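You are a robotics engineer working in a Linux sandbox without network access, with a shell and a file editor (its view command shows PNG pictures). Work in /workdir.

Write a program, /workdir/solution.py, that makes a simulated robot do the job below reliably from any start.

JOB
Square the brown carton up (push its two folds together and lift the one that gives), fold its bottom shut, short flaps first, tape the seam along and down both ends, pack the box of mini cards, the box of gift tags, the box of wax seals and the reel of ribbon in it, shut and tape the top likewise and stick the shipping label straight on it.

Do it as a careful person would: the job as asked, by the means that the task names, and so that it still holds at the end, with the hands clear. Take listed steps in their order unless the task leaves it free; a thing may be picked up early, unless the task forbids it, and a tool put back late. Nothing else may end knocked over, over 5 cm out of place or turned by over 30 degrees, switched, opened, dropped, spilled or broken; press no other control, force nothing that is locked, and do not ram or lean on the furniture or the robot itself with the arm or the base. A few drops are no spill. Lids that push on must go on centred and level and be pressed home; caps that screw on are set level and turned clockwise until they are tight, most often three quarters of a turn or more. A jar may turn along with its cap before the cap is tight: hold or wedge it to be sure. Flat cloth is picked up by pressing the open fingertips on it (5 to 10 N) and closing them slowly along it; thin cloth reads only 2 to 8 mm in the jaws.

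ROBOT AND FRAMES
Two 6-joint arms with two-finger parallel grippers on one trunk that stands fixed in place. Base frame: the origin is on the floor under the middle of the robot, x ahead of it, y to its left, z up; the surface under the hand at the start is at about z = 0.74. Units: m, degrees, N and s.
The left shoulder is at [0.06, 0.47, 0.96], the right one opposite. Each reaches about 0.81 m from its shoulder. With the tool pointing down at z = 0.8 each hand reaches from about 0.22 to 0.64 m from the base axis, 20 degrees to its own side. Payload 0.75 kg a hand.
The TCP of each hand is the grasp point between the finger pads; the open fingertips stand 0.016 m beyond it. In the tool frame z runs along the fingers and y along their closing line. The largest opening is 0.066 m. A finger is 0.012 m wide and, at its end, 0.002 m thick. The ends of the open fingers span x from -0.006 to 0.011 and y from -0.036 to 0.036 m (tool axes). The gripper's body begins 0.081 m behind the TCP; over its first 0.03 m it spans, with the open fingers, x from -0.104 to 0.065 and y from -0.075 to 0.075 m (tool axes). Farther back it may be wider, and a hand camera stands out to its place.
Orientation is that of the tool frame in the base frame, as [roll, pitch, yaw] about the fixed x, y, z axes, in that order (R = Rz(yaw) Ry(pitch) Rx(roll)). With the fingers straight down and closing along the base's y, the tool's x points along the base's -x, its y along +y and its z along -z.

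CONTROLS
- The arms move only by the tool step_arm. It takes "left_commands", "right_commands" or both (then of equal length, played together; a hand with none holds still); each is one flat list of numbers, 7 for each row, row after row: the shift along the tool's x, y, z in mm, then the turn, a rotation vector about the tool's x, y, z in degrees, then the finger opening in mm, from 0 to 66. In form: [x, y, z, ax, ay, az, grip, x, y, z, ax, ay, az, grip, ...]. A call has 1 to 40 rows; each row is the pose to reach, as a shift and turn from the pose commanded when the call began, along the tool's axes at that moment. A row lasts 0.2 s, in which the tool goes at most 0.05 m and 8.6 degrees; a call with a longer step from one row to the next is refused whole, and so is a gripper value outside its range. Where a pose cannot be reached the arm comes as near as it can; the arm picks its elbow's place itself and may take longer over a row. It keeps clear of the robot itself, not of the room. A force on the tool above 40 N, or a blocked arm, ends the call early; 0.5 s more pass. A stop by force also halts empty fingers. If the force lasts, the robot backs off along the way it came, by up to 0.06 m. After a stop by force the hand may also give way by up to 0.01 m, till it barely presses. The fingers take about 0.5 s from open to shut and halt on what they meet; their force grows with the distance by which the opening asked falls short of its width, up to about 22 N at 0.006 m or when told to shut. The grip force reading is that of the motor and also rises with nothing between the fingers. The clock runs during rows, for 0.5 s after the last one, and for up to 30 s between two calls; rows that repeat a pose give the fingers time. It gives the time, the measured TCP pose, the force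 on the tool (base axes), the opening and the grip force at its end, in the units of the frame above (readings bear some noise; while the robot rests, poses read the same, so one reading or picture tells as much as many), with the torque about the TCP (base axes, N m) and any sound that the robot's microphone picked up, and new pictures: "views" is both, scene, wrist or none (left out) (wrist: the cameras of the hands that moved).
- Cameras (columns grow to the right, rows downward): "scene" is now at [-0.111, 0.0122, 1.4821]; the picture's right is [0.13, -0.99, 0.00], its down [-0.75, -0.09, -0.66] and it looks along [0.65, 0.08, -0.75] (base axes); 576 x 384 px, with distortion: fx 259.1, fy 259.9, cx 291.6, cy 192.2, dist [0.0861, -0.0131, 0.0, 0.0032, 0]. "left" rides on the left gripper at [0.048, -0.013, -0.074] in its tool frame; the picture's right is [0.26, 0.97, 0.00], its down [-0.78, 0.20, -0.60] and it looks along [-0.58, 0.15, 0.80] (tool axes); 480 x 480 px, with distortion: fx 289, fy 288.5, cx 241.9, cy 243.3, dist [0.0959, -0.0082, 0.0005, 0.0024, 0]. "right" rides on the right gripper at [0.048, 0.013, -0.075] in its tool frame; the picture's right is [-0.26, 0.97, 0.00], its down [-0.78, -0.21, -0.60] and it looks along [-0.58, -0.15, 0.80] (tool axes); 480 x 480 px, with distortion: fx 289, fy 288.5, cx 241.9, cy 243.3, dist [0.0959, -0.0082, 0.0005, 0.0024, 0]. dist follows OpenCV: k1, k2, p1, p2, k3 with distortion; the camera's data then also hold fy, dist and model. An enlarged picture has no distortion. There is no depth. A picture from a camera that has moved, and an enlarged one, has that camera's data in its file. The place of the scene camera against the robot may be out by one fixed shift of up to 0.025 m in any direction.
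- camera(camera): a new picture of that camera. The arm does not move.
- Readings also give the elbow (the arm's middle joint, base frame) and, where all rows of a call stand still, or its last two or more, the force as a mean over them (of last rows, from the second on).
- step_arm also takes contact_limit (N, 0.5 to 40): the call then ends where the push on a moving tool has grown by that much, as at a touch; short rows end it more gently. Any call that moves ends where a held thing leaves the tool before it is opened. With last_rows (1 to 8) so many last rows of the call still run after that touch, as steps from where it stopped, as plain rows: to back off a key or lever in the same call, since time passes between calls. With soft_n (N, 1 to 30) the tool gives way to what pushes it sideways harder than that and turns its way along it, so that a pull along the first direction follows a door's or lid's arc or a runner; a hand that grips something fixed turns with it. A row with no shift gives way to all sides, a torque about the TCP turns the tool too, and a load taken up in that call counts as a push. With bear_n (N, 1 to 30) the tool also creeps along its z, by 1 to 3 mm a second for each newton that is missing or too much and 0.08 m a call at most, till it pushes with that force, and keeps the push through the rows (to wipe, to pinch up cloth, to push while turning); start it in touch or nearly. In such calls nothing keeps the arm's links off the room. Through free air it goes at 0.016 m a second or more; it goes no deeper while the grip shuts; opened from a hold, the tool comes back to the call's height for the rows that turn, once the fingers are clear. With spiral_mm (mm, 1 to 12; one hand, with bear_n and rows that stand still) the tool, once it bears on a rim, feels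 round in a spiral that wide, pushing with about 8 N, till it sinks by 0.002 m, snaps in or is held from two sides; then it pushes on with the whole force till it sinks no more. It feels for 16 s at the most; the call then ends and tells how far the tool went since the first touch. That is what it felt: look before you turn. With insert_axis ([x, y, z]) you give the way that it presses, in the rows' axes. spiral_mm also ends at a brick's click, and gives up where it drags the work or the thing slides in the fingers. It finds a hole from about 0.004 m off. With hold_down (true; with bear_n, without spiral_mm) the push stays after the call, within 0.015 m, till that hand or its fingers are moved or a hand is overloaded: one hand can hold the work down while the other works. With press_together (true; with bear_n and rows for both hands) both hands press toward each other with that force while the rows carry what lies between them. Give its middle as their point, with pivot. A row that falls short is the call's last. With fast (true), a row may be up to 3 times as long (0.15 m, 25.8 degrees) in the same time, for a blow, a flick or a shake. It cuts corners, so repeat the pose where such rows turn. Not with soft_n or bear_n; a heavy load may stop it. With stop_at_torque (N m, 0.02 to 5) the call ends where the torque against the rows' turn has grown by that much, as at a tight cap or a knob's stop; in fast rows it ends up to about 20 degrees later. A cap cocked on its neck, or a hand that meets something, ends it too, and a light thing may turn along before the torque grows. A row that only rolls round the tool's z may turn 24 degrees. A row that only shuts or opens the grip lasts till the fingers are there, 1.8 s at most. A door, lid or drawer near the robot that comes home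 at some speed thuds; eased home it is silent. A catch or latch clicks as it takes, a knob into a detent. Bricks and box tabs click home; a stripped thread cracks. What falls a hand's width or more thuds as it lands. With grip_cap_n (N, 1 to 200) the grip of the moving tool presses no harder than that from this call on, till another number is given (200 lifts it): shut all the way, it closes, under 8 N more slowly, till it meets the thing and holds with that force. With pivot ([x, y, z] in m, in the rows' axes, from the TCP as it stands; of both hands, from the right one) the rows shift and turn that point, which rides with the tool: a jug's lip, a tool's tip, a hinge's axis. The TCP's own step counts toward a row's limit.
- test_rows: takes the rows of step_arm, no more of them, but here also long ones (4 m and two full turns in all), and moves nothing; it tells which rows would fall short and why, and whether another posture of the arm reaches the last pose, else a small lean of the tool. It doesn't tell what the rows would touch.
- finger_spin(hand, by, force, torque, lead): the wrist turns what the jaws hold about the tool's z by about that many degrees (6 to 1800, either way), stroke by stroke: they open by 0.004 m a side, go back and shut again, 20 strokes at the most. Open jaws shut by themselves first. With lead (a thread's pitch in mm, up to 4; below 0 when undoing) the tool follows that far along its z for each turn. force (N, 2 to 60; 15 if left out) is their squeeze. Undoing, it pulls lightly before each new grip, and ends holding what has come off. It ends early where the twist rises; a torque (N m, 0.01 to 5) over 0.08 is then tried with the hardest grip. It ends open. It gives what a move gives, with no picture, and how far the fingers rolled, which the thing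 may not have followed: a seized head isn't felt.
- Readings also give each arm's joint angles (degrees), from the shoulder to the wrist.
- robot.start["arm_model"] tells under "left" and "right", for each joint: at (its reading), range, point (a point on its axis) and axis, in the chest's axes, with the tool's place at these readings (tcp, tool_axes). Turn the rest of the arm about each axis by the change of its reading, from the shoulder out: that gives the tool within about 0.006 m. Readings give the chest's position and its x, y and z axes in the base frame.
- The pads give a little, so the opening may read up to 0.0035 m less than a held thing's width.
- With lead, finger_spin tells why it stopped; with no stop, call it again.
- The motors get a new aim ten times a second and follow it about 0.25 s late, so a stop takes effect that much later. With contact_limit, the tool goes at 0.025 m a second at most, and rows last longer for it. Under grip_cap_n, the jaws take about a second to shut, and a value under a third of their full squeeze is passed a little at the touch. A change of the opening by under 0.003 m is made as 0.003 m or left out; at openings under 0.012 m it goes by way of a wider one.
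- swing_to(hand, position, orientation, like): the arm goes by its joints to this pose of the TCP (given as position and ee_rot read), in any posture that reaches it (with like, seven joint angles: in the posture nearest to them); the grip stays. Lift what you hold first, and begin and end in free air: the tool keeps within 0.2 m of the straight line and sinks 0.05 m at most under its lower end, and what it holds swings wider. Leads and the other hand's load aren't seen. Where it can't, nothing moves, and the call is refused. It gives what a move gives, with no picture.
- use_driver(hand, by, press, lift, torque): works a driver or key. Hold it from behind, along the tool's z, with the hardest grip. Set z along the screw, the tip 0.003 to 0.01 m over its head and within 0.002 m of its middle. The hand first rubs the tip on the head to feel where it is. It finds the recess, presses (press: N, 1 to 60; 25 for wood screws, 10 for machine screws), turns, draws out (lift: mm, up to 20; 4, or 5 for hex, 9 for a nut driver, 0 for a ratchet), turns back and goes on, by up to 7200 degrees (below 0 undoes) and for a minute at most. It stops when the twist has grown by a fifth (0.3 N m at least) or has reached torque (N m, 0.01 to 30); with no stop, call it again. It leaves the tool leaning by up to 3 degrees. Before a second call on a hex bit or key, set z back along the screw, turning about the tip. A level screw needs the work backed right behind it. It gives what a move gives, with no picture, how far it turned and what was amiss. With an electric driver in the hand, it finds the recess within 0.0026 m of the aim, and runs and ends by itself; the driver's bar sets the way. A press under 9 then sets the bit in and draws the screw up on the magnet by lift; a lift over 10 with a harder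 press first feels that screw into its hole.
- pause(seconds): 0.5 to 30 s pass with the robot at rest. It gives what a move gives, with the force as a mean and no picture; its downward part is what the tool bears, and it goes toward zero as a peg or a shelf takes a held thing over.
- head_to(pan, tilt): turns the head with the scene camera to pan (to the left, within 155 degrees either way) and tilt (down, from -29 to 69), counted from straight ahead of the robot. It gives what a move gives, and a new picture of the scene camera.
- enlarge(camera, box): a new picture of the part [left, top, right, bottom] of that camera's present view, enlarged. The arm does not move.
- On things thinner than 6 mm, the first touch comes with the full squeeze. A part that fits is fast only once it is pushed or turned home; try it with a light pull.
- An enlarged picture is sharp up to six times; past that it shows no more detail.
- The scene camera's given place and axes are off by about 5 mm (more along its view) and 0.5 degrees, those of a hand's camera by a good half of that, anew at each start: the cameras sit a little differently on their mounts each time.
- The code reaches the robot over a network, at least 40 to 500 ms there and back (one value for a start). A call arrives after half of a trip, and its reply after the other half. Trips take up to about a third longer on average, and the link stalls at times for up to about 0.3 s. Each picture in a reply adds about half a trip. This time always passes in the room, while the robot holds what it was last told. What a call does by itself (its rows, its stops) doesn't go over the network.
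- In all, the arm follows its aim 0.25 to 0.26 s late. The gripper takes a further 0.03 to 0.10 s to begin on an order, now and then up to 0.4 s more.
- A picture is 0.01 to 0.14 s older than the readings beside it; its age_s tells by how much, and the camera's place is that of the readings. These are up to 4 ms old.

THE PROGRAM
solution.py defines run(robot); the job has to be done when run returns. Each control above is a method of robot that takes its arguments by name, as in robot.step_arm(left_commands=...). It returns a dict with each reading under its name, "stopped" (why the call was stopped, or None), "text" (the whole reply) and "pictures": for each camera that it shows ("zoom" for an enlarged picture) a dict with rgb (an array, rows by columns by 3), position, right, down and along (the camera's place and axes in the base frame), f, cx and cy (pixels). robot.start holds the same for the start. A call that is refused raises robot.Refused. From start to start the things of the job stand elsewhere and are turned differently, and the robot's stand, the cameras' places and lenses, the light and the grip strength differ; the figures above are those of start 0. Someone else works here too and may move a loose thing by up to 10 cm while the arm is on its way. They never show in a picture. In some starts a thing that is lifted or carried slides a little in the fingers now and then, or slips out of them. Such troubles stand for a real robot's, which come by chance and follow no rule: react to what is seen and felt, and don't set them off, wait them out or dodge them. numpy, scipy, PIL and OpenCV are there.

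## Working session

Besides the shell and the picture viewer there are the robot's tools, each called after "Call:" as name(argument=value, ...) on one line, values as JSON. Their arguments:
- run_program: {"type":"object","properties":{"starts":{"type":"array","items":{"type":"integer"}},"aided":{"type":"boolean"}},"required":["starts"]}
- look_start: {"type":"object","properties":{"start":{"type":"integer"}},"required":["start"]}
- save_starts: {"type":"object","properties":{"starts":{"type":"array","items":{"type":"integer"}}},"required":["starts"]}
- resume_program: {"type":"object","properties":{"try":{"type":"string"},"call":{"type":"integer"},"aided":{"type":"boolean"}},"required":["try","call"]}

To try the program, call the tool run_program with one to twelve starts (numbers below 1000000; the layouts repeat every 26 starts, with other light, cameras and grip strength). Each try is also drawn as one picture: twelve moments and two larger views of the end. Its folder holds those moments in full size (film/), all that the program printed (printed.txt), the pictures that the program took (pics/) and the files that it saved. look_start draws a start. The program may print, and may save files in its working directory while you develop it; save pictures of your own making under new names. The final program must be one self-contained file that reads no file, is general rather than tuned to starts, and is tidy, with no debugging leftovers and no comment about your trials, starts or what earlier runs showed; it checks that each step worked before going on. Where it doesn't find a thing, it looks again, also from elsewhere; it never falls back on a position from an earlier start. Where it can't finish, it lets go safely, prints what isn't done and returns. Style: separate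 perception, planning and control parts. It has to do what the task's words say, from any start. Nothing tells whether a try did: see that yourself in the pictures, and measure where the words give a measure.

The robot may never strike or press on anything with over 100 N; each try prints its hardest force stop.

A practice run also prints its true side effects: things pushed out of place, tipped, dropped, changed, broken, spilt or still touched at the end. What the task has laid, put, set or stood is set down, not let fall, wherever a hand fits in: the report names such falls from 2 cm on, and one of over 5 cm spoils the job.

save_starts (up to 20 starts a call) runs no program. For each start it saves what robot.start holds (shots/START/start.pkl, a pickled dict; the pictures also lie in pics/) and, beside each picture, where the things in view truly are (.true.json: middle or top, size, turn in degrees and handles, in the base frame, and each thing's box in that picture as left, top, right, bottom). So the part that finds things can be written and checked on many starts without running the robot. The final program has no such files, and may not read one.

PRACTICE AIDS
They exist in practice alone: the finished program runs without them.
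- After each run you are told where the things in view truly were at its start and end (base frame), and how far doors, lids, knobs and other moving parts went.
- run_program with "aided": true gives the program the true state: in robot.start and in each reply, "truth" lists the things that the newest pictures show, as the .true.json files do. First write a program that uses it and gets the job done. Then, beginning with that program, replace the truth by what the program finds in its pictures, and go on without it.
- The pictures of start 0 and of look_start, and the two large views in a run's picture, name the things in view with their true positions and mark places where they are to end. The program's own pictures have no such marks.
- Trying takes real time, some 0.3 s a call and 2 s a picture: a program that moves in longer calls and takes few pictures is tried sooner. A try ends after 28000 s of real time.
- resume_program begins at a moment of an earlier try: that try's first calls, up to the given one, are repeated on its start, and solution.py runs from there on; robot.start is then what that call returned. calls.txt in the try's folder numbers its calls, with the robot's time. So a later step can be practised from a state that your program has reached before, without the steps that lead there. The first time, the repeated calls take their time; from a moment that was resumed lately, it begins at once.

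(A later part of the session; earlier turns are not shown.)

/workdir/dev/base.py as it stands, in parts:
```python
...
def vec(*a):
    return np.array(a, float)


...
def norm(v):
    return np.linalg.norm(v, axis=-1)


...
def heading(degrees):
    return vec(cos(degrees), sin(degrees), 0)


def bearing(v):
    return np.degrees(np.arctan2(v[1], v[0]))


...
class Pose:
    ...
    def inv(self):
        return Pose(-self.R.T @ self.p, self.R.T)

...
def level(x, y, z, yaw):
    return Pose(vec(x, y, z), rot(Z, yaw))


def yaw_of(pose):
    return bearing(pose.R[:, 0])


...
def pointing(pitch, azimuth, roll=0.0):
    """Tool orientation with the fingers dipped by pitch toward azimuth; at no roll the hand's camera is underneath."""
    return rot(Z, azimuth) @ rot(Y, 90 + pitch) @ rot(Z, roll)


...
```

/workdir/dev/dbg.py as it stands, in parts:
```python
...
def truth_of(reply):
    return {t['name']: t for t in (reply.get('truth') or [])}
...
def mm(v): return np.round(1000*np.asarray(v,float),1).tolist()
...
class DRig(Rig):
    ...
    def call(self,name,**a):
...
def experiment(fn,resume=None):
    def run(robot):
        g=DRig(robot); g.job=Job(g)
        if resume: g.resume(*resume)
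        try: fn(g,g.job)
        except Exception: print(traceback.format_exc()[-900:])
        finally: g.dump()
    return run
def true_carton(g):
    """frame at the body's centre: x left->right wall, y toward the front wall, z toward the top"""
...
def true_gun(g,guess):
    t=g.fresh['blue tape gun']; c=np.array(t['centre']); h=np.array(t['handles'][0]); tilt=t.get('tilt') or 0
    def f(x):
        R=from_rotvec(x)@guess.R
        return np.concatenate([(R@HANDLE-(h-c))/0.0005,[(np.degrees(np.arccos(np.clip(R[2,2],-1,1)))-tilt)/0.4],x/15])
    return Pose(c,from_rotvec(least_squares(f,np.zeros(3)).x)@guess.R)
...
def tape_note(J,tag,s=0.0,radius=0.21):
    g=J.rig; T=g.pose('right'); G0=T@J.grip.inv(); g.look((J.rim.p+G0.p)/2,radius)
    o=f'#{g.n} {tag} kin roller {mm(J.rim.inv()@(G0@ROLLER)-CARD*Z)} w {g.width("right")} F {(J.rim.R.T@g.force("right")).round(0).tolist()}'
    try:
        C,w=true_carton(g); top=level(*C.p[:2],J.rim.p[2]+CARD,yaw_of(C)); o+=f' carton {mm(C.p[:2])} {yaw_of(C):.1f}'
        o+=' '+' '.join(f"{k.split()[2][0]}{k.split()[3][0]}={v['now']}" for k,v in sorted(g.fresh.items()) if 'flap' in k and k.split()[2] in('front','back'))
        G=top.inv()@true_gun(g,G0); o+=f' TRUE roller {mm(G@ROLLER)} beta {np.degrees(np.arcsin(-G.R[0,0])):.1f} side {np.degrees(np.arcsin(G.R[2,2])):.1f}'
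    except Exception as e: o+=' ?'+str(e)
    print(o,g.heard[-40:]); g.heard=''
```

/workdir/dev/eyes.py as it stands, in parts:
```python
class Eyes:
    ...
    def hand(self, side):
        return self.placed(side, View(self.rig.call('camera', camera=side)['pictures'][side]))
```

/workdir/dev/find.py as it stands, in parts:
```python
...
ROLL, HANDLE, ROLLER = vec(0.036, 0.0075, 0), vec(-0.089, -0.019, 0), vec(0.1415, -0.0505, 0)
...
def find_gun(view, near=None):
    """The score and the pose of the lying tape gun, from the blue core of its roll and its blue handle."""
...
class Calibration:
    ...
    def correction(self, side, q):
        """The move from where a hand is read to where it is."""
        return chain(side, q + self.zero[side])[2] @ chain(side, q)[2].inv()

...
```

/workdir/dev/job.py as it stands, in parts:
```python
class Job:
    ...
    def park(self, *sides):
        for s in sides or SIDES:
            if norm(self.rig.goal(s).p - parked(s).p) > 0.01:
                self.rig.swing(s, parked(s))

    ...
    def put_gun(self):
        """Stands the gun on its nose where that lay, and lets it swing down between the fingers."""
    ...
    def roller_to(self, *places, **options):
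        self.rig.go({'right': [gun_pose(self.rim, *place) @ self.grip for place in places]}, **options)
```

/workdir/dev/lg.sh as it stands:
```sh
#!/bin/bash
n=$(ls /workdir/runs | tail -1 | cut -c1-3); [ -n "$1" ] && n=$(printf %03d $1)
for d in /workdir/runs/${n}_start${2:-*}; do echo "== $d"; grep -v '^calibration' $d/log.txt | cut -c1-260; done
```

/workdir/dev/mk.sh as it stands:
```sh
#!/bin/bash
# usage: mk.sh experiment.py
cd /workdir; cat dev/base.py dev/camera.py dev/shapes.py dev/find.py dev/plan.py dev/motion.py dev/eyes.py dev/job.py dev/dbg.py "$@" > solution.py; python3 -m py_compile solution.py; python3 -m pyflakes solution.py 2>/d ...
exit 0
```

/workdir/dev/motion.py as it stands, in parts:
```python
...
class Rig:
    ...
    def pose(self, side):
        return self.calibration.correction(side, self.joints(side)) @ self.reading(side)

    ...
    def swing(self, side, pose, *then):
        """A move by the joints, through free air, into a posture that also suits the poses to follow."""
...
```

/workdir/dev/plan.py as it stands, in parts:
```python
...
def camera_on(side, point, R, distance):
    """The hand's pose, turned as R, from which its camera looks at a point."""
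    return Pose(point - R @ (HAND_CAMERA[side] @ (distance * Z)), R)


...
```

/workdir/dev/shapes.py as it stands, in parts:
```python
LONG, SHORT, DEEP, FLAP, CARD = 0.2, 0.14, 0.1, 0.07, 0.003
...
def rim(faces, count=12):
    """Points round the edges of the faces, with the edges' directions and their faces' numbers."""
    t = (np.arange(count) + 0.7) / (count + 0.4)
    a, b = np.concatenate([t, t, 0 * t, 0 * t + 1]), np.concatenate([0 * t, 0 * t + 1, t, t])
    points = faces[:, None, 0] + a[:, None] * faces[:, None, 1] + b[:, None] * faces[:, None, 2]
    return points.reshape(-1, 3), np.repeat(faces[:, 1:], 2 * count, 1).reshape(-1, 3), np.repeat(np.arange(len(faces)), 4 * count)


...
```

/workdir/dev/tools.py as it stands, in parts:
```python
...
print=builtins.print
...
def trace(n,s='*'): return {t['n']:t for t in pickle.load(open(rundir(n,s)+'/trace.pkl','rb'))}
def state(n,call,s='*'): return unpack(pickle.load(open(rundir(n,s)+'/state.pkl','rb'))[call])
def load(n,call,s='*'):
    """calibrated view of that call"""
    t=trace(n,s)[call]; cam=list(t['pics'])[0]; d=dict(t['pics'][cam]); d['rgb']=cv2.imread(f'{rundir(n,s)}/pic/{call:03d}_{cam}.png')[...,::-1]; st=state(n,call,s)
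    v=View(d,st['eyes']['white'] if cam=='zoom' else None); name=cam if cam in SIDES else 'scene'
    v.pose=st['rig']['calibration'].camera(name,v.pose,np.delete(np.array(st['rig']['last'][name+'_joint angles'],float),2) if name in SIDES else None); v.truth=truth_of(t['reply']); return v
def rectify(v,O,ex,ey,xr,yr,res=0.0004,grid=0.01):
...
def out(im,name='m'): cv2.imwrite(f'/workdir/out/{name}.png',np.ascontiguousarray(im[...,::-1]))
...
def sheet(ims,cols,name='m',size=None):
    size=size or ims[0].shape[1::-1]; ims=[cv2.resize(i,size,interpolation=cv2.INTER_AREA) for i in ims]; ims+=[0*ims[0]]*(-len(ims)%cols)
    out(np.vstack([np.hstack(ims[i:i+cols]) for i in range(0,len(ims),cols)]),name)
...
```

Call:
resume_program(try="069_start16", call=214, aided=true)

```text
start 16: the program ran to its end; ended at 363 s after 21 calls; force stops 0; side effects: order back bottom is still touched; picture: runs/070_start16/film.png
truly, at the start (base frame, m): brown carton middle [0.44, 0.0, 0.741], turned -90.0 degrees; box of mini cards middle [0.299, 0.243, 0.757], turned -88.0 degrees; brown carton inside top [0.395, 0.0, 0.813], turned -90.0 degrees; box of gift tags middle [0.345, 0.384, 0.754], turned -103.0 degrees; box of wax seals middle [0.606, 0.231, 0.755], turned -131.0 degrees; reel of ribbon middle [0.492, 0.278, 0.754], turned -41.0 degrees; shipping label middle [0.648, -0.27, 0.815], turned -90.0 degrees; brown carton back bottom flap middle [0.355, -0.14, 0.75], turned to 0.0 degrees (shut 90.0, open 0.0); brown carton front bottom flap middle [0.355, 0.0, 0.741], turned to 0.0 degrees (shut 90.0, open 0.0); brown carton back wall middle [0.44, -0.14, 0.75], turned to 178.0 degrees (shut 90.0, open 0.0); brown carton left bottom flap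 middle [0.358, 0.03, 0.747], turned to 0.0 degrees (shut 90.0, open 0.0); brown carton left wall middle [0.44, 0.03, 0.747], turned to 2.0 degrees (shut 90.0, open 0.0); brown carton back top flap middle [0.525, -0.14, 0.75], turned to 0.0 degrees (shut 90.0, open 0.0); brown carton front top flap middle [0.525, 0.0, 0.741], turned to 0.0 degrees (shut 90.0, open 0.0); brown carton left top flap middle [0.522, 0.03, 0.747], turned to 0.0 degrees (shut 90.0, open 0.0); blue tape gun middle [0.474, -0.416, 0.769], turned 10.0 degrees
truly, at the end (base frame, m): brown carton middle [0.298, -0.091, 0.86], turned -47.0 degrees; box of mini cards middle [0.299, 0.243, 0.757], turned -88.0 degrees; brown carton inside top [0.35, -0.042, 0.905], turned -47.0 degrees; box of gift tags middle [0.345, 0.384, 0.754], turned -103.0 degrees; box of wax seals middle [0.606, 0.231, 0.755], turned -131.0 degrees; reel of ribbon middle [0.492, 0.278, 0.754], turned -41.0 degrees; shipping label middle [0.648, -0.27, 0.815], turned -90.0 degrees; brown carton back bottom flap middle [0.381, -0.022, 0.91], turned to 90.4 degrees (shut 90.0, open 0.0); brown carton back wall middle [0.407, 0.002, 0.86], turned to 92.8 degrees (shut 90.0, open 0.0); brown carton left bottom flap middle [0.307, 0.003, 0.907], turned to 90.4 degrees (shut 90.0, open 0.0); brown carton right bottom flap middle [0.399, -0.092, 0.906], turned to 91.9 degrees (shut 90.0, open 0.0); brown carton front bottom flap middle [0.324, -0.066, 0.91], turned to 90.2 degrees (shut 90.0, open 0.0); brown carton left wall middle [0.284, 0.03, 0.86], turned to 87.2 degrees (shut 90.0, open 0.0); brown carton right wall middle [0.422, -0.119, 0.86], turned to 87.2 degrees (shut 90.0, open 0.0); brown carton left top flap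 middle [0.284, 0.03, 0.778], turned to -0.0 degrees (shut 90.0, open 0.0); brown carton front top flap middle [0.298, -0.091, 0.775], turned to -0.6 degrees (shut 90.0, open 0.0)
truly, parts that move: brown carton back bottom flap turns from 90 (shut) to 0 (open) degrees: 0 at the start, 0 to 90.4 on the way, 90.4 at the end; brown carton front bottom flap turns from 90 (shut) to 0 (open) degrees: 0 at the start, 0 to 90.3 on the way, 90.2 at the end; brown carton back wall turns from 90 (shut) to 0 (open) degrees: 178 at the start, 92.8 to 178 on the way, 92.8 at the end; brown carton left bottom flap turns from 90 (shut) to 0 (open) degrees: 0 at the start, 0 to 90.4 on the way, 90.4 at the end; brown carton left wall turns from 90 (shut) to 0 (open) degrees: 2 at the start, 2 to 87.2 on the way, 87.2 at the end; brown carton back top flap turns from 90 (shut) to 0 (open) degrees: 0 at the start, 0 to 0 on the way, 0 at the end; brown carton front top flap turns from 90 (shut) to 0 (open) degrees: 0 at the start, -0.7 to 1.6 on the way, -0.6 at the end; brown carton left top flap turns from 90 (shut) to 0 (open) degrees: 0 at the start, 0 to 0 on the way, -0 at the end
```

```bash
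cd /workdir; dev/lg.sh; python3 dev/mm.py 4 0.8 - L7
```

```text
== /workdir/runs/070_start16
#216 45 kin roller [97.1, -1.0, -33.9] w 0.0226 F [13.0, 12.0, -5.0] carton [352.6, -44.8] -47.0 bb=90.4 fb=90.3 TRUE roller [121.5, -13.2, -54.7] beta 38.4 side -0.0 
  #217 step_arm stopped=None ['heard: snap']
#218 32 kin roller [98.8, 2.1, -36.1] w 0.0226 F [12.0, 14.0, -2.0] carton [352.6, -44.8] -47.0 bb=90.4 fb=90.3 TRUE roller [128.4, -10.5, -52.1] beta 24.9 side -1.0 heard: snap
#220 pull kin roller [106.3, 6.2, -43.0] w 0.0226 F [13.0, 11.0, 3.0] carton [352.6, -44.8] -47.0 bb=90.4 fb=90.3 TRUE roller [137.2, -3.7, -56.7] beta 20.4 side 1.0 
#222 away kin roller [147.2, 4.8, 48.3] w 0.0218 F [-0.0, -4.0, -14.0] carton [352.6, -44.8] -47.0 bb=90.4 fb=90.3 TRUE roller [166.2, -6.3, 44.1] beta 1.2 side -2.0 
grip 0.5519807873318887 [59.5932 -0.1182 -0.0071]
#226 over tcp in gun [-117.6, -12.7, -1.6] psi 61.6 y [-0.05, 1.0, -0.03] roller [0.6432, -0.4499, 0.7701] w 0.0217
None
wall 75 s, sim 363.0 calls 235
/workdir/runs/070_start16 7 (1840, 614)
```

View /workdir/out/m.png

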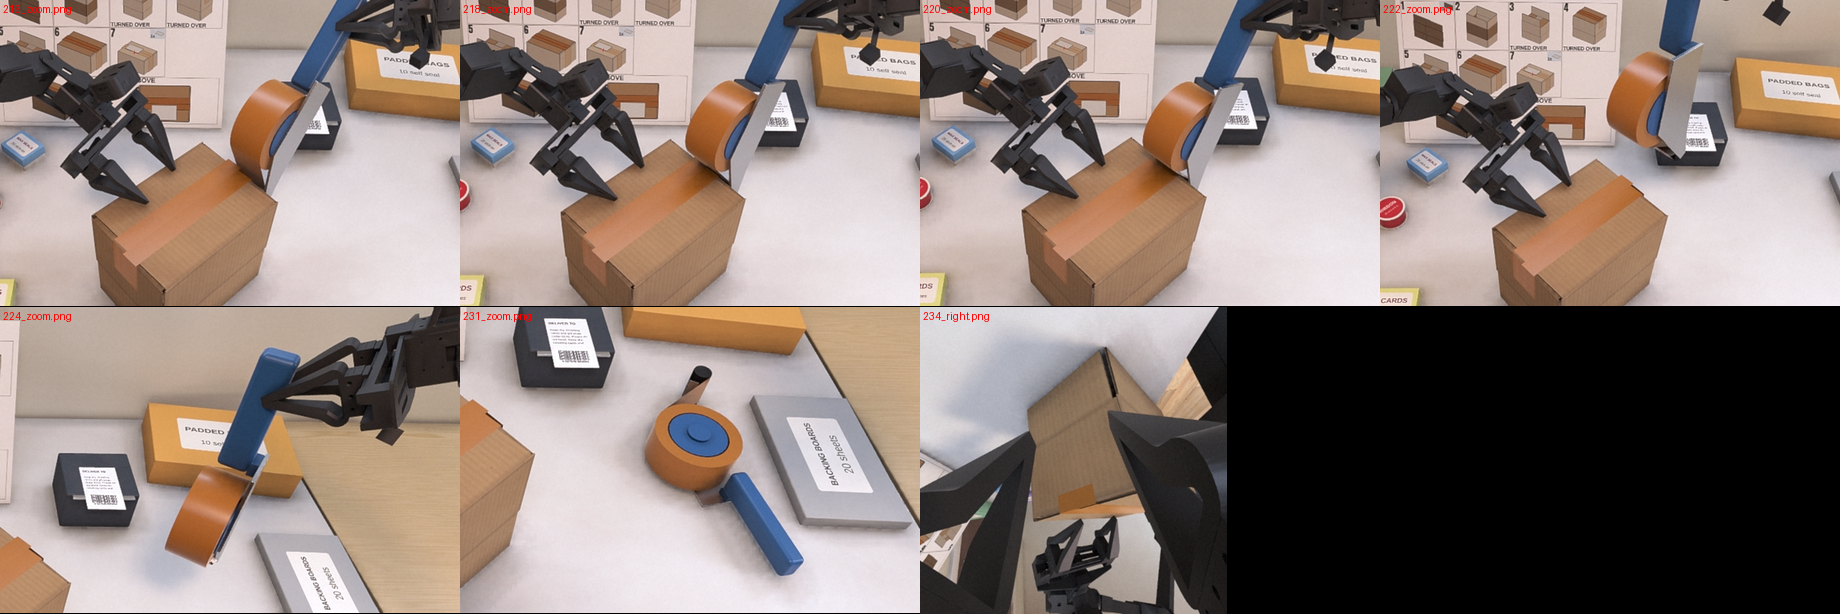

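```bash
cd /workdir; cat > /tmp/g.py <<'EOF'
exec(open('/workdir/dev/tools.py').read())
v=load(70,234); J=state(70,234)['job']; R=J['rim']; ey=R.R@heading(180-J['corner'])
a=rectify(v,R@vec(0.103,0,CARD),ey,Z,(-0.08,0.08),(-0.1,0.02),0.00025)
print(find_gun(load(70,231),J['gun_home'].p), J['gun_home'])
v=load(70,222)
top=rectify(v,R@vec(0,0,CARD),R.R[:,0],ey,(-0.13,0.13),(-0.06,0.06),0.00025)
out(np.hstack([a,top]))
EOF
python3 /tmp/g.py
```

```text
(np.float32(0.9268733), P([ 0.4744 -0.4226  0.769 ] z[0. 0. 1.] x[0.979 0.205 0.   ])) P([ 0.4841 -0.4097  0.769 ] z[0. 0. 1.] x[0.982 0.189 0.   ])
```

View /workdir/out/m.png

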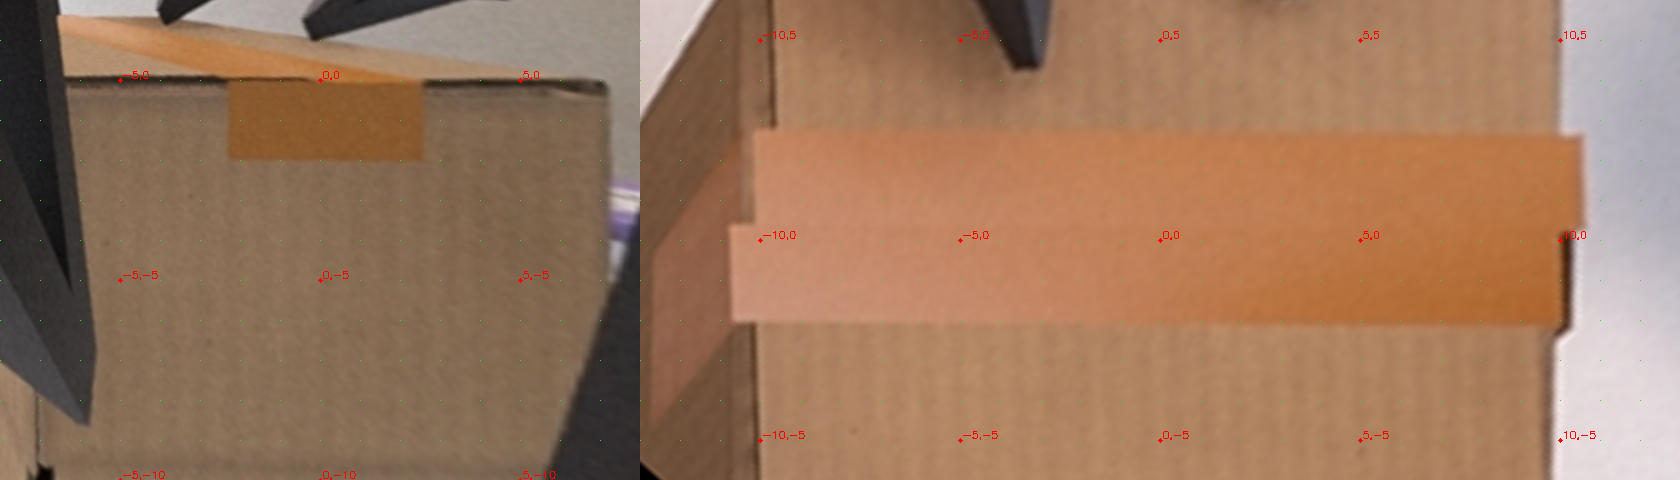

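```bash
cd /workdir; cat > exp/a9.py <<'EOF'
def kin(J): return J.rim.inv()@(J.rig.pose('right')@J.grip.inv()@ROLLER)-CARD*Z
def peek(g,J,s=0.103):
    P=J.rim@vec(s,0,-0.04); R=pointing(58,yaw_of(J.rim)+150,0)
    g.swing('right',camera_on('right',P,R,0.2)); g.call('pause',seconds=0.5); J.eyes.hand('right'); J.park('right')
def main(g,J):
    skew=90-J.corner; t=skew+1.5
    J.roller_to((0.088,-0.006,72,0.004,t),speed=0.02,spin=15); tape_note(J,'72',radius=0.2)
    for h in (-0.02,-0.035,-0.05):
        J.roller_to((0.085,h,72,0.004,t),speed=0.02); tape_note(J,'down',radius=0.2)
    J.roller_to((0.09,-0.055,45,0,t),(0.09,-0.06,30,0,t),speed=0.03,spin=15); tape_note(J,'30',radius=0.2)
    J.roller_to((0.14,-0.05,25,0,t),(0.15,0.04,3),speed=0.05,spin=20)
    J.put_gun()
    peek(g,J)
run=experiment(main,('069_start16',212))
EOF
dev/mk.sh exp/a9.py; cat > dev/far.py <<'EOF'
import sys
exec(open('/workdir/dev/tools.py').read())
ims=[]
for it in sys.argv[1:]:
    a=it.split(':'); run=int(a[0]); S=a[1] if len(a)>1 else '*'; T=trace(run,S); n=max(k for k,t in T.items() if 'right' in t.get('pics',{}))
    v=load(run,n,S); J=state(run,n,S)['job']; R=J['rim']; ey=R.R@heading(180-J['corner'])
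    ims.append(rectify(v,R@vec(0.103,0,CARD),ey,Z,(-0.08,0.08),(-0.1,0.02),0.0004))
sheet(ims,len(ims))
EOF
```

```text
(no output)
```

Call:
resume_program(try="069_start16", call=212, aided=true)

```text
start 16: the program ran to its end; ended at 367 s after 25 calls; force stops 0; side effects: order back bottom is still touched; picture: runs/071_start16/film.png
truly, at the start (base frame, m): brown carton middle [0.44, 0.0, 0.741], turned -90.0 degrees; box of mini cards middle [0.299, 0.243, 0.757], turned -88.0 degrees; brown carton inside top [0.395, 0.0, 0.813], turned -90.0 degrees; box of gift tags middle [0.345, 0.384, 0.754], turned -103.0 degrees; box of wax seals middle [0.606, 0.231, 0.755], turned -131.0 degrees; reel of ribbon middle [0.492, 0.278, 0.754], turned -41.0 degrees; shipping label middle [0.648, -0.27, 0.815], turned -90.0 degrees; brown carton back bottom flap middle [0.355, -0.14, 0.75], turned to 0.0 degrees (shut 90.0, open 0.0); brown carton front bottom flap middle [0.355, 0.0, 0.741], turned to 0.0 degrees (shut 90.0, open 0.0); brown carton back wall middle [0.44, -0.14, 0.75], turned to 178.0 degrees (shut 90.0, open 0.0); brown carton left bottom flap middle [0.358, 0.03, 0.747], turned to 0.0 degrees (shut 90.0, open 0.0); brown carton left wall middle [0.44, 0.03, 0.747], turned to 2.0 degrees (shut 90.0, open 0.0); brown carton back top flap middle [0.525, -0.14, 0.75], turned to 0.0 degrees (shut 90.0, open 0.0); brown carton front top flap middle [0.525, 0.0, 0.741], turned to 0.0 degrees (shut 90.0, open 0.0); brown carton left top flap middle [0.522, 0.03, 0.747], turned to 0.0 degrees (shut 90.0, open 0.0); blue tape gun middle [0.474, -0.416, 0.769], turned 10.0 degrees
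truly, at the end (base frame, m): brown carton middle [0.282, -0.06, 0.86], turned -50.0 degrees; box of mini cards middle [0.299, 0.243, 0.757], turned -88.0 degrees; brown carton inside top [0.337, -0.014, 0.905], turned -50.0 degrees; box of gift tags middle [0.345, 0.384, 0.754], turned -103.0 degrees; box of wax seals middle [0.606, 0.231, 0.755], turned -131.0 degrees; reel of ribbon middle [0.492, 0.278, 0.754], turned -41.0 degrees; shipping label middle [0.648, -0.27, 0.815], turned -90.0 degrees; brown carton back bottom flap middle [0.369, 0.004, 0.909], turned to 90.4 degrees (shut 90.0, open 0.0); brown carton right bottom flap middle [0.383, -0.066, 0.905], turned to 91.9 degrees (shut 90.0, open 0.0); brown carton back wall middle [0.396, 0.027, 0.859], turned to 92.8 degrees (shut 90.0, open 0.0); brown carton front bottom flap middle [0.309, -0.037, 0.91], turned to 90.2 degrees (shut 90.0, open 0.0); brown carton left bottom flap middle [0.295, 0.033, 0.906], turned to 90.4 degrees (shut 90.0, open 0.0); brown carton right wall middle [0.404, -0.094, 0.86], turned to 87.2 degrees (shut 90.0, open 0.0); brown carton left wall middle [0.273, 0.061, 0.86], turned to 87.2 degrees (shut 90.0, open 0.0); brown carton right top flap middle [0.404, -0.095, 0.778], turned to -0.0 degrees (shut 90.0, open 0.0); brown carton front top flap middle [0.281, -0.061, 0.775], turned to -0.4 degrees (shut 90.0, open 0.0)
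truly, parts that move: brown carton back bottom flap turns from 90 (shut) to 0 (open) degrees: 0 at the start, 0 to 90.4 on the way, 90.4 at the end; brown carton front bottom flap turns from 90 (shut) to 0 (open) degrees: 0 at the start, 0 to 90.3 on the way, 90.2 at the end; brown carton back wall turns from 90 (shut) to 0 (open) degrees: 178 at the start, 92.8 to 178 on the way, 92.8 at the end; brown carton left bottom flap turns from 90 (shut) to 0 (open) degrees: 0 at the start, 0 to 90.4 on the way, 90.4 at the end; brown carton left wall turns from 90 (shut) to 0 (open) degrees: 2 at the start, 2 to 87.2 on the way, 87.2 at the end; brown carton back top flap turns from 90 (shut) to 0 (open) degrees: 0 at the start, 0 to 0 on the way, 0 at the end; brown carton front top flap turns from 90 (shut) to 0 (open) degrees: 0 at the start, -1 to 1.6 on the way, -0.4 at the end; brown carton left top flap turns from 90 (shut) to 0 (open) degrees: 0 at the start, 0 to 0 on the way, -0 at the end
```

```bash
cd /workdir; dev/lg.sh; python3 dev/far.py 71
```

```text
== /workdir/runs/071_start16
  #213 step_arm stopped=None ['heard: rip']
#214 72 kin roller [100.4, 6.9, 15.9] w 0.0218 F [3.0, -2.0, 4.0] carton [349.2, -36.6] -47.8 bb=90.4 fb=90.3 TRUE roller [114.0, -0.3, -1.2] beta 69.6 side 2.0 heard: rip
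#216 down kin roller [97.0, 7.5, 11.8] w 0.0217 F [9.0, 0.0, 6.0] carton [346.9, -32.4] -48.7 bb=90.4 fb=90.3 TRUE roller [114.2, 0.4, -1.4] beta 71.9 side 2.0 
#218 down kin roller [95.7, 8.7, 4.9] w 0.0217 F [9.0, 1.0, 10.0] carton [344.9, -28.4] -48.7 bb=90.4 fb=90.3 TRUE roller [113.7, 0.1, -2.0] beta 74.9 side 1.0 
#220 down kin roller [94.8, 9.4, -4.6] w 0.022 F [11.0, 2.0, 9.0] carton [344.5, -24.2] -49.5 bb=90.4 fb=90.3 TRUE roller [113.5, 3.2, -2.4] beta 78.0 side 2.0 
  #221 step_arm stopped=None ['heard: rip']
#222 30 kin roller [88.5, -1.8, -49.4] w 0.0219 F [9.0, 15.0, -3.0] carton [339.8, -16.6] -49.9 bb=90.4 fb=90.3 ft=-1.0 TRUE roller [133.5, -7.9, -64.5] beta 27.0 side 0.0 heard: rip
  #223 step_arm stopped=None ['heard: snap']
grip 0.5435066997144794 [57.3785 -0.1227 -0.0068]
#229 over tcp in gun [-122.1, -13.1, -1.7] psi 60.4 y [-0.05, 1.0, -0.07] roller [0.6393, -0.4496, 0.7673] w 0.0217
wall 107 s, sim 366.8 calls 237
```

View /workdir/out/m.png

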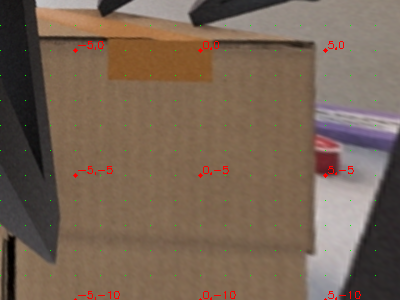

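```bash
cd /workdir; python3 - <<'EOF'
d=open('dev/dbg.py').read()
d=d.replace("side {np.degrees(np.arcsin(G.R[2,2])):.1f}'","side {np.degrees(np.arcsin(G.R[2,2])):.1f} turn {bearing(G.R[:,2])-90-(90-w):.1f} w {w}'")
open('dev/dbg.py','w').write(d)
EOF
cat > /tmp/g.py <<'EOF'
exec(open('/workdir/dev/tools.py').read())
for run,ns in ((64,None),(65,None),(66,None),(67,None),(68,None),(69,None),(71,None)):
  T=trace(run)
  for n in [k for k,t in T.items() if 'zoom' in t.get('pics',{})]:
    try:
        st=state(run,n); J=st['job']
        class G: pass
        g=G(); g.fresh=truth_of(T[n]['reply'])
        r=st['rig']; l=r['last']; q=np.delete(np.array(l['right_joint angles'],float),2)
        H=r['calibration'].correction('right',q)@Pose(l['right_position'],Rotation.from_euler('xyz',l['right_ee_rot'],degrees=True).as_matrix())
        K=H@J['grip'].inv(); Gp=true_gun(g,K); C,w=true_carton(g); top=level(*C.p[:2],J['rim'].p[2]+CARD,yaw_of(C)); A=top.inv()@Gp; B=top.inv()@K
        if norm((A@ROLLER)[1:])<0.08: print(run,n,mm(A@ROLLER),'true b/side/turn',np.round([np.degrees(np.arcsin(-A.R[0,0])),np.degrees(np.arcsin(A.R[2,2])),bearing(A.R[:,2])-90-(90-w)],1),'kin',np.round([np.degrees(np.arcsin(-B.R[0,0])),np.degrees(np.arcsin(B.R[2,2])),bearing(B.R[:,2])-90-(90-w)],1),w,round(J['corner'],1),g.fresh['blue tape gun'].get('yaw'))
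    except Exception as e: pass
EOF
python3 /tmp/g.py; python3 -c "
exec(open('/workdir/dev/tools.py').read())
print(truth_of(trace(69)[214]['reply'])['blue tape gun'])"
```

```text
64 195 [-68.0, 23.0, 11.6] true b/side/turn [ 3.   2.  -4.4] kin [ 3.8  1.  -5.2] 87.2 92.0 110.0
64 197 [4.7, 19.4, 12.2] true b/side/turn [ 2.1  3.  -7.3] kin [ 4.   0.7 -5.1] 87.2 92.0 94.0
64 199 [96.0, 19.8, 11.8] true b/side/turn [ 2.9  4.  -6.7] kin [ 4.4  0.6 -4.9] 87.2 92.0 89.0
64 201 [129.1, 22.2, 19.8] true b/side/turn [ 2.7  4.  -8.5] kin [ 4.   0.7 -5.1] 87.2 92.0 85.0
64 203 [137.4, 21.1, 6.8] true b/side/turn [61.8  3.  -8.5] kin [64.6  1.  -4.6] 87.2 92.0 129.0
64 205 [119.9, 17.7, -22.5] true b/side/turn [60.5  2.  -9.3] kin [65.1  0.8 -5. ] 87.2 92.0 128.0
64 207 [118.9, 20.0, -32.8] true b/side/turn [58.4  3.  -6.4] kin [64.6  1.  -3.5] 87.2 92.0 129.0
64 209 [118.7, 19.9, -63.7] true b/side/turn [57.9  3.  -6.4] kin [64.7  1.3 -3.4] 87.2 92.0 129.0
64 211 [134.5, 19.8, -62.2] true b/side/turn [38.7  3.  -5. ] kin [45.9  1.  -2.8] 87.2 92.0 128.0
64 213 [153.1, 19.2, -64.5] true b/side/turn [19.4  3.  -3.6] kin [26.2  0.5 -2.7] 87.2 92.0 126.0
64 215 [208.7, 17.4, 52.6] true b/side/turn [ 0.4  2.  -6.6] kin [ 4.4  0.2 -3.5] 87.2 92.0 89.0
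65 185 [-111.7, 1.6, -21.1] true b/side/turn [  5.8  -2.  -11.2] kin [ 5.6 -1.2 -9.3] 87.2 92.0 140.0
65 189 [-109.6, 1.2, -20.0] true b/side/turn [ 7.1 -2.  -8.4] kin [ 5.8 -1.4 -8.3] 87.2 92.0 139.0
66 184 [-109.5, 5.6, -0.3] true b/side/turn [ 9.3 -0.  -6.6] kin [ 6.8  1.  -7.8] 87.2 92.0 128.0
66 187 [-65.7, 2.2, 11.9] true b/side/turn [ 2.9 -3.  -3.7] kin [ 3.9 -1.2 -2. ] 87.2 92.0 162.0
66 192 [-65.0, 6.8, 11.6] true b/side/turn [ 2.9 -2.  -0.1] kin [ 3.8 -1.1 -2. ] 87.2 92.0 162.0
66 194 [100.7, 0.4, 11.9] true b/side/turn [ 2.9 -3.  -3.7] kin [ 4.3 -1.4 -2. ] 87.2 92.0 163.0
66 196 [127.5, 5.1, 22.6] true b/side/turn [ 2.9 -2.  -0. ] kin [ 4.2 -1.1 -1.7] 87.2 92.0 160.0
66 198 [131.3, -0.9, 15.2] true b/side/turn [64.5  1.  -0.1] kin [67.   1.7 -0.2] 87.2 92.0 136.0
66 200 [104.6, -4.9, 6.2] true b/side/turn [65.5  1.   0.3] kin [68.   1.  -0.1] 87.2 92.0 136.0
66 202 [93.4, -3.5, 5.8] true b/side/turn [70.   1.  -1.1] kin [71.2  1.4 -1.7] 87.2 92.0 134.0
66 204 [102.9, -1.8, 6.4] true b/side/turn [52.5  2.  -1.7] kin [52.3  2.7 -2.9] 87.2 92.0 133.0
66 206 [137.2, -13.5, -50.7] true b/side/turn [26.   2.  -1.7] kin [28.7  1.2 -0.2] 87.2 92.0 130.0
67 184 [-111.0, 3.6, -52.4] true b/side/turn [12.1 -0.  -6. ] kin [ 7.5  0.3 -6.8] 87.2 92.0 130.0
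67 187 [-110.3, 1.7, -19.4] true b/side/turn [12.1 -1.  -6.1] kin [ 7.1  0.6 -6.5] 87.2 92.0 133.0
67 190 [-104.8, 2.4, 6.9] true b/side/turn [11.3 -1.  -6.3] kin [ 5.9  1.  -6.3] 87.2 92.0 133.0
67 193 [-82.7, 6.1, 11.0] true b/side/turn [ 3.8 -1.   0.3] kin [ 4.8  0.5 -2. ] 87.2 92.0 149.0
67 195 [-60.7, 5.1, 10.5] true b/side/turn [ 4.4 -0.  -0.8] kin [ 4.7  1.4 -2.2] 87.2 92.0 137.0
68 197 [-41.9, 4.2, 10.7] true b/side/turn [ 5.6  0.  -2.2] kin [ 6.3  1.6 -2.3] 87.2 92.0 134.0
68 201 [-31.8, 3.4, 10.5] true b/side/turn [ 4.4  0.  -3.8] kin [ 4.9  1.8 -1.8] 87.2 92.0 133.0
68 203 [27.4, 3.0, 10.3] true b/side/turn [ 4.8  0.  -2.2] kin [ 4.9  1.8 -2. ] 87.2 92.0 132.0
68 205 [100.5, 3.6, 11.1] true b/side/turn [ 3.6  0.  -3.9] kin [ 4.5  1.9 -1.8] 87.2 92.0 131.0
69 208 [135.6, -7.0, 10.6] true b/side/turn [62.   1.  -0.9] kin [64.8  1.6 -1.9] 87.2 92.0 134.0
69 210 [130.4, -9.3, -4.1] true b/side/turn [63.3  1.  -0.5] kin [65.7  1.3 -1.7] 87.2 92.0 134.0
69 212 [118.3, -8.7, -5.6] true b/side/turn [61.9  1.  -2.3] kin [65.4  1.7 -3.2] 87.2 92.0 133.0
69 214 [118.6, -9.6, -53.8] true b/side/turn [58.9  1.  -1.8] kin [64.7  1.8 -2.7] 87.2 92.0 134.0
69 216 [150.1, -8.5, -48.7] true b/side/turn [20.4 -1.  -0.8] kin [26.6  0.6 -1.7] 87.2 92.0 136.0
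69 218 [165.8, -0.3, 43.9] true b/side/turn [ 1.3 -1.   0.5] kin [ 4.7  0.6 -1.8] 87.2 92.0 161.0
71 214 [114.0, -0.3, -1.2] true b/side/turn [69.6  2.  -2.2] kin [73.   2.3 -3.1] 87.2 92.0 132.0
71 216 [114.2, 0.4, -1.4] true b/side/turn [71.9  2.  -1.9] kin [74.4  2.3 -3. ] 87.2 92.0 132.0
71 218 [113.7, 0.1, -2.0] true b/side/turn [74.9  1.  -2.5] kin [75.8  1.6 -3.5] 87.2 92.0 131.0
71 220 [113.5, 3.2, -2.4] true b/side/turn [78.   2.  -2.6] kin [76.8  1.2 -3. ] 87.2 92.0 131.0
71 222 [133.5, -7.9, -64.5] true b/side/turn [27.   0.   0.1] kin [31.3  0.9  0.9] 87.2 92.0 133.0
{'name': 'blue tape gun', 'centre': [0.491, -0.208, 0.976], 'size': [0.307, 0.125, 0.058], 'yaw': 134.0, 'tilt': 89, 'foot_top_z': [0.845, 1.106], 'handles': [[0.553, -0.273, 1.007]]}
```

```bash
cd /workdir; sed -i 's/-90-(90-w):.1f} w {w}/-90+(90-w)*(-1 if J.upright else 1):.1f}/' dev/dbg.py; cat > exp/a9.py <<'EOF'
def kin(J): return J.rim.inv()@(J.rig.pose('right')@J.grip.inv()@ROLLER)-CARD*Z
def peek(g,J,s=0.103):
    P=J.rim@vec(s,0,-0.04); R=pointing(58,yaw_of(J.rim)+150,0)
    g.swing('right',camera_on('right',P,R,0.2)); g.call('pause',seconds=0.5); J.eyes.hand('right'); J.park('right')
def main(g,J):
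    skew=90-J.corner; t=skew-1.5
    J.roller_to((0.122,-0.012,65,0.005,t),(0.097,-0.012,65,0.005,t),speed=0.03); tape_note(J,'in',radius=0.2)
    for h in (-0.03,-0.05):
        J.roller_to((0.097,h,65,0.005,t),speed=0.02); tape_note(J,'down',radius=0.2)
    J.roller_to((0.092,-0.052,45,0,t),(0.09,-0.058,30,0,t),speed=0.03,spin=15)
    J.roller_to((0.14,-0.05,25,0,t),(0.15,0.04,3),speed=0.05,spin=20)
    J.put_gun()
    peek(g,J)
run=experiment(main,('069_start16',210))
EOF
dev/mk.sh exp/a9.py
```

```text
(no output)
```

Call:
resume_program(try="069_start16", call=210, aided=true)

```text
start 16: the program ran to its end; ended at 361 s after 20 calls; force stops 0; side effects: order back bottom is still touched; picture: runs/072_start16/film.png
truly, at the start (base frame, m): brown carton middle [0.44, 0.0, 0.741], turned -90.0 degrees; box of mini cards middle [0.299, 0.243, 0.757], turned -88.0 degrees; brown carton inside top [0.395, 0.0, 0.813], turned -90.0 degrees; box of gift tags middle [0.345, 0.384, 0.754], turned -103.0 degrees; box of wax seals middle [0.606, 0.231, 0.755], turned -131.0 degrees; reel of ribbon middle [0.492, 0.278, 0.754], turned -41.0 degrees; shipping label middle [0.648, -0.27, 0.815], turned -90.0 degrees; brown carton back bottom flap middle [0.355, -0.14, 0.75], turned to 0.0 degrees (shut 90.0, open 0.0); brown carton front bottom flap middle [0.355, 0.0, 0.741], turned to 0.0 degrees (shut 90.0, open 0.0); brown carton back wall middle [0.44, -0.14, 0.75], turned to 178.0 degrees (shut 90.0, open 0.0); brown carton left bottom flap middle [0.358, 0.03, 0.747], turned to 0.0 degrees (shut 90.0, open 0.0); brown carton left wall middle [0.44, 0.03, 0.747], turned to 2.0 degrees (shut 90.0, open 0.0); brown carton back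 top flap middle [0.525, -0.14, 0.75], turned to 0.0 degrees (shut 90.0, open 0.0); brown carton front top flap middle [0.525, 0.0, 0.741], turned to 0.0 degrees (shut 90.0, open 0.0); brown carton left top flap middle [0.522, 0.03, 0.747], turned to 0.0 degrees (shut 90.0, open 0.0); blue tape gun middle [0.474, -0.416, 0.769], turned 10.0 degrees
truly, at the end (base frame, m): brown carton middle [0.296, -0.092, 0.86], turned -47.0 degrees; box of mini cards middle [0.299, 0.243, 0.757], turned -88.0 degrees; brown carton inside top [0.349, -0.043, 0.905], turned -47.0 degrees; box of gift tags middle [0.345, 0.384, 0.754], turned -103.0 degrees; box of wax seals middle [0.606, 0.231, 0.755], turned -131.0 degrees; reel of ribbon middle [0.492, 0.278, 0.754], turned -41.0 degrees; shipping label middle [0.648, -0.27, 0.815], turned -90.0 degrees; brown carton back bottom flap middle [0.38, -0.024, 0.91], turned to 90.4 degrees (shut 90.0, open 0.0); brown carton back wall middle [0.406, 0.0, 0.86], turned to 92.8 degrees (shut 90.0, open 0.0); brown carton left bottom flap middle [0.305, 0.002, 0.907], turned to 90.4 degrees (shut 90.0, open 0.0); brown carton right bottom flap middle [0.397, -0.093, 0.906], turned to 91.9 degrees (shut 90.0, open 0.0); brown carton front bottom flap middle [0.323, -0.068, 0.91], turned to 90.2 degrees (shut 90.0, open 0.0); brown carton left wall middle [0.282, 0.029, 0.86], turned to 87.2 degrees (shut 90.0, open 0.0); brown carton right wall middle [0.42, -0.12, 0.86], turned to 87.2 degrees (shut 90.0, open 0.0); brown carton left top flap middle [0.282, 0.029, 0.778], turned to -0.0 degrees (shut 90.0, open 0.0); brown carton front top flap middle [0.297, -0.092, 0.775], turned to 0.9 degrees (shut 90.0, open 0.0)
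truly, parts that move: brown carton back bottom flap turns from 90 (shut) to 0 (open) degrees: 0 at the start, 0 to 90.4 on the way, 90.4 at the end; brown carton front bottom flap turns from 90 (shut) to 0 (open) degrees: 0 at the start, 0 to 90.3 on the way, 90.2 at the end; brown carton back wall turns from 90 (shut) to 0 (open) degrees: 178 at the start, 92.8 to 178 on the way, 92.8 at the end; brown carton left bottom flap turns from 90 (shut) to 0 (open) degrees: 0 at the start, 0 to 90.4 on the way, 90.4 at the end; brown carton left wall turns from 90 (shut) to 0 (open) degrees: 2 at the start, 2 to 87.2 on the way, 87.2 at the end; brown carton back top flap turns from 90 (shut) to 0 (open) degrees: 0 at the start, 0 to 0 on the way, 0 at the end; brown carton front top flap turns from 90 (shut) to 0 (open) degrees: 0 at the start, 0 to 1.6 on the way, 0.9 at the end; brown carton left top flap turns from 90 (shut) to 0 (open) degrees: 0 at the start, 0 to 0 on the way, -0 at the end
```

```bash
cd /workdir; dev/lg.sh; python3 dev/far.py 72
```

```text
== /workdir/runs/072_start16
#212 in kin roller [106.8, 0.4, -3.4] w 0.0221 F [17.0, 12.0, -6.0] carton [350.6, -46.8] -47.0 bb=90.4 fb=90.3 TRUE roller [117.4, -2.9, -24.6] beta 60.1 side 0.0 turn 0.4 
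#214 down kin roller [105.9, 0.2, -19.5] w 0.0222 F [6.0, -0.0, 1.0] carton [350.6, -46.8] -47.0 bb=90.4 fb=90.3 TRUE roller [117.5, -0.8, -42.7] beta 59.4 side 1.0 turn 0.2 
#216 down kin roller [105.6, 1.4, -38.0] w 0.0222 F [5.0, 0.0, 3.0] carton [350.6, -46.8] -47.0 bb=90.4 fb=90.3 TRUE roller [117.5, -0.8, -61.7] beta 59.4 side 1.0 turn 0.2 
  #219 step_arm stopped=None ['heard: snap']
grip 0.556653377782583 [59.4901 -0.119  -0.0081]
#222 over tcp in gun [-119.7, -12.1, -1.3] psi 65.4 y [-0.04, 1.0, -0.0] roller [0.6258, -0.4504, 0.7633] w 0.0217
wall 96 s, sim 361.0 calls 230
```

View /workdir/out/m.png

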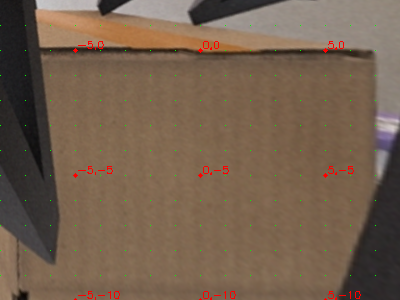

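```bash
cd /workdir; cat > exp/a9.py <<'EOF'
def kin(J): return J.rim.inv()@(J.rig.pose('right')@J.grip.inv()@ROLLER)-CARD*Z
def peek(g,J,s=0.103):
    P=J.rim@vec(s,0,-0.04); R=pointing(58,yaw_of(J.rim)+150,0)
    g.swing('right',camera_on('right',P,R,0.2)); g.call('pause',seconds=0.5); J.eyes.hand('right'); J.park('right')
def main(g,J):
    skew=90-J.corner; t=skew-0.5
    for s,h in ((0.094,-0.018),(0.09,-0.028),(0.086,-0.038),(0.082,-0.048),(0.078,-0.058)):
        J.roller_to((s,h,71,0.005,t),speed=0.02); tape_note(J,'down',radius=0.2)
    J.roller_to((0.088,-0.058,45,0,t),(0.088,-0.062,30,0,t),speed=0.03,spin=15)
    J.roller_to((0.14,-0.05,25,0,t),(0.15,0.04,3),speed=0.05,spin=20)
    J.put_gun()
    peek(g,J)
run=experiment(main,('072_start16',212))
EOF
dev/mk.sh exp/a9.py
```

```text
(no output)
```

Call:
resume_program(try="072_start16", call=212, aided=true)

```text
start 16: the program ran to its end; ended at 366 s after 24 calls; force stops 0; side effects: order back bottom is still touched; picture: runs/073_start16/film.png
truly, at the start (base frame, m): brown carton middle [0.44, 0.0, 0.741], turned -90.0 degrees; box of mini cards middle [0.299, 0.243, 0.757], turned -88.0 degrees; brown carton inside top [0.395, 0.0, 0.813], turned -90.0 degrees; box of gift tags middle [0.345, 0.384, 0.754], turned -103.0 degrees; box of wax seals middle [0.606, 0.231, 0.755], turned -131.0 degrees; reel of ribbon middle [0.492, 0.278, 0.754], turned -41.0 degrees; shipping label middle [0.648, -0.27, 0.815], turned -90.0 degrees; brown carton back bottom flap middle [0.355, -0.14, 0.75], turned to 0.0 degrees (shut 90.0, open 0.0); brown carton front bottom flap middle [0.355, 0.0, 0.741], turned to 0.0 degrees (shut 90.0, open 0.0); brown carton back wall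 middle [0.44, -0.14, 0.75], turned to 178.0 degrees (shut 90.0, open 0.0); brown carton left bottom flap middle [0.358, 0.03, 0.747], turned to 0.0 degrees (shut 90.0, open 0.0); brown carton left wall middle [0.44, 0.03, 0.747], turned to 2.0 degrees (shut 90.0, open 0.0); brown carton back top flap middle [0.525, -0.14, 0.75], turned to 0.0 degrees (shut 90.0, open 0.0); brown carton front top flap middle [0.525, 0.0, 0.741], turned to 0.0 degrees (shut 90.0, open 0.0); brown carton left top flap middle [0.522, 0.03, 0.747], turned to 0.0 degrees (shut 90.0, open 0.0); blue tape gun middle [0.474, -0.416, 0.769], turned 10.0 degrees
truly, at the end (base frame, m): brown carton middle [0.297, -0.091, 0.86], turned -47.0 degrees; box of mini cards middle [0.299, 0.243, 0.757], turned -88.0 degrees; brown carton inside top [0.35, -0.042, 0.905], turned -47.0 degrees; box of gift tags middle [0.345, 0.384, 0.754], turned -103.0 degrees; box of wax seals middle [0.606, 0.231, 0.755], turned -131.0 degrees; reel of ribbon middle [0.492, 0.278, 0.754], turned -41.0 degrees; shipping label middle [0.648, -0.27, 0.815], turned -90.0 degrees; brown carton back bottom flap middle [0.381, -0.023, 0.91], turned to 90.4 degrees (shut 90.0, open 0.0); brown carton back wall middle [0.407, 0.001, 0.86], turned to 92.8 degrees (shut 90.0, open 0.0); brown carton left bottom flap middle [0.306, 0.003, 0.907], turned to 90.4 degrees (shut 90.0, open 0.0); brown carton right bottom flap middle [0.398, -0.092, 0.906], turned to 91.9 degrees (shut 90.0, open 0.0); brown carton front bottom flap middle [0.323, -0.067, 0.91], turned to 90.2 degrees (shut 90.0, open 0.0); brown carton left wall middle [0.283, 0.03, 0.86], turned to 87.2 degrees (shut 90.0, open 0.0); brown carton right wall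 middle [0.421, -0.12, 0.86], turned to 87.2 degrees (shut 90.0, open 0.0); brown carton left top flap middle [0.283, 0.03, 0.778], turned to -0.0 degrees (shut 90.0, open 0.0); brown carton front top flap middle [0.297, -0.091, 0.775], turned to -0.1 degrees (shut 90.0, open 0.0)
truly, parts that move: brown carton back bottom flap turns from 90 (shut) to 0 (open) degrees: 0 at the start, 0 to 90.4 on the way, 90.4 at the end; brown carton front bottom flap turns from 90 (shut) to 0 (open) degrees: 0 at the start, 0 to 90.3 on the way, 90.2 at the end; brown carton back wall turns from 90 (shut) to 0 (open) degrees: 178 at the start, 92.8 to 178 on the way, 92.8 at the end; brown carton left bottom flap turns from 90 (shut) to 0 (open) degrees: 0 at the start, 0 to 90.4 on the way, 90.4 at the end; brown carton left wall turns from 90 (shut) to 0 (open) degrees: 2 at the start, 2 to 87.2 on the way, 87.2 at the end; brown carton back top flap turns from 90 (shut) to 0 (open) degrees: 0 at the start, 0 to 0 on the way, 0 at the end; brown carton front top flap turns from 90 (shut) to 0 (open) degrees: 0 at the start, -0.1 to 1.6 on the way, -0.1 at the end; brown carton left top flap turns from 90 (shut) to 0 (open) degrees: 0 at the start, 0 to 0 on the way, -0 at the end
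```

```bash
cd /workdir; dev/lg.sh; python3 dev/far.py 73
```

```text
== /workdir/runs/073_start16
  #213 step_arm stopped=None ['heard: rip']
#214 down kin roller [103.4, 2.7, -9.5] w 0.0228 F [-7.0, -11.0, -2.0] carton [350.6, -46.8] -47.0 bb=90.4 fb=90.3 TRUE roller [119.3, -2.1, -43.4] beta 62.0 side 1.0 turn 2.0 heard: rip
  #215 step_arm stopped=None ['heard: rip']
#216 down kin roller [100.8, 2.5, -17.2] w 0.0232 F [7.0, 0.0, 2.0] carton [350.6, -46.8] -47.0 bb=90.4 fb=90.3 TRUE roller [118.4, -5.9, -54.4] beta 61.5 side 2.0 turn 3.2 heard: rip
#218 down kin roller [97.9, 0.8, -27.8] w 0.0235 F [7.0, -0.0, 3.0] carton [350.6, -46.8] -47.0 bb=90.4 fb=90.3 TRUE roller [118.0, -10.3, -68.4] beta 60.3 side 2.0 turn 4.1 
#220 down kin roller [94.6, 2.0, -37.2] w 0.024 F [7.0, -0.0, 1.0] carton [350.6, -46.8] -47.0 bb=90.4 fb=90.3 TRUE roller [118.8, -12.5, -83.4] beta 58.5 side 3.0 turn 5.9 
#222 down kin roller [92.1, 3.4, -48.7] w 0.0244 F [7.0, 1.0, 1.0] carton [350.6, -46.8] -47.0 bb=90.4 fb=90.3 TRUE roller [118.2, -16.8, -97.5] beta 57.7 side 3.0 turn 7.3 
  #224 step_arm stopped=None ['heard: snap']
grip 0.5620601022229827 [61.0704 -0.1194 -0.0078]
#228 over tcp in gun [-121.3, -13.2, -0.7] psi 63.0 y [-0.05, 1.0, 0.04] roller [0.6463, -0.4479, 0.7684] w 0.0217
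wall 100 s, sim 366.3 calls 236
```

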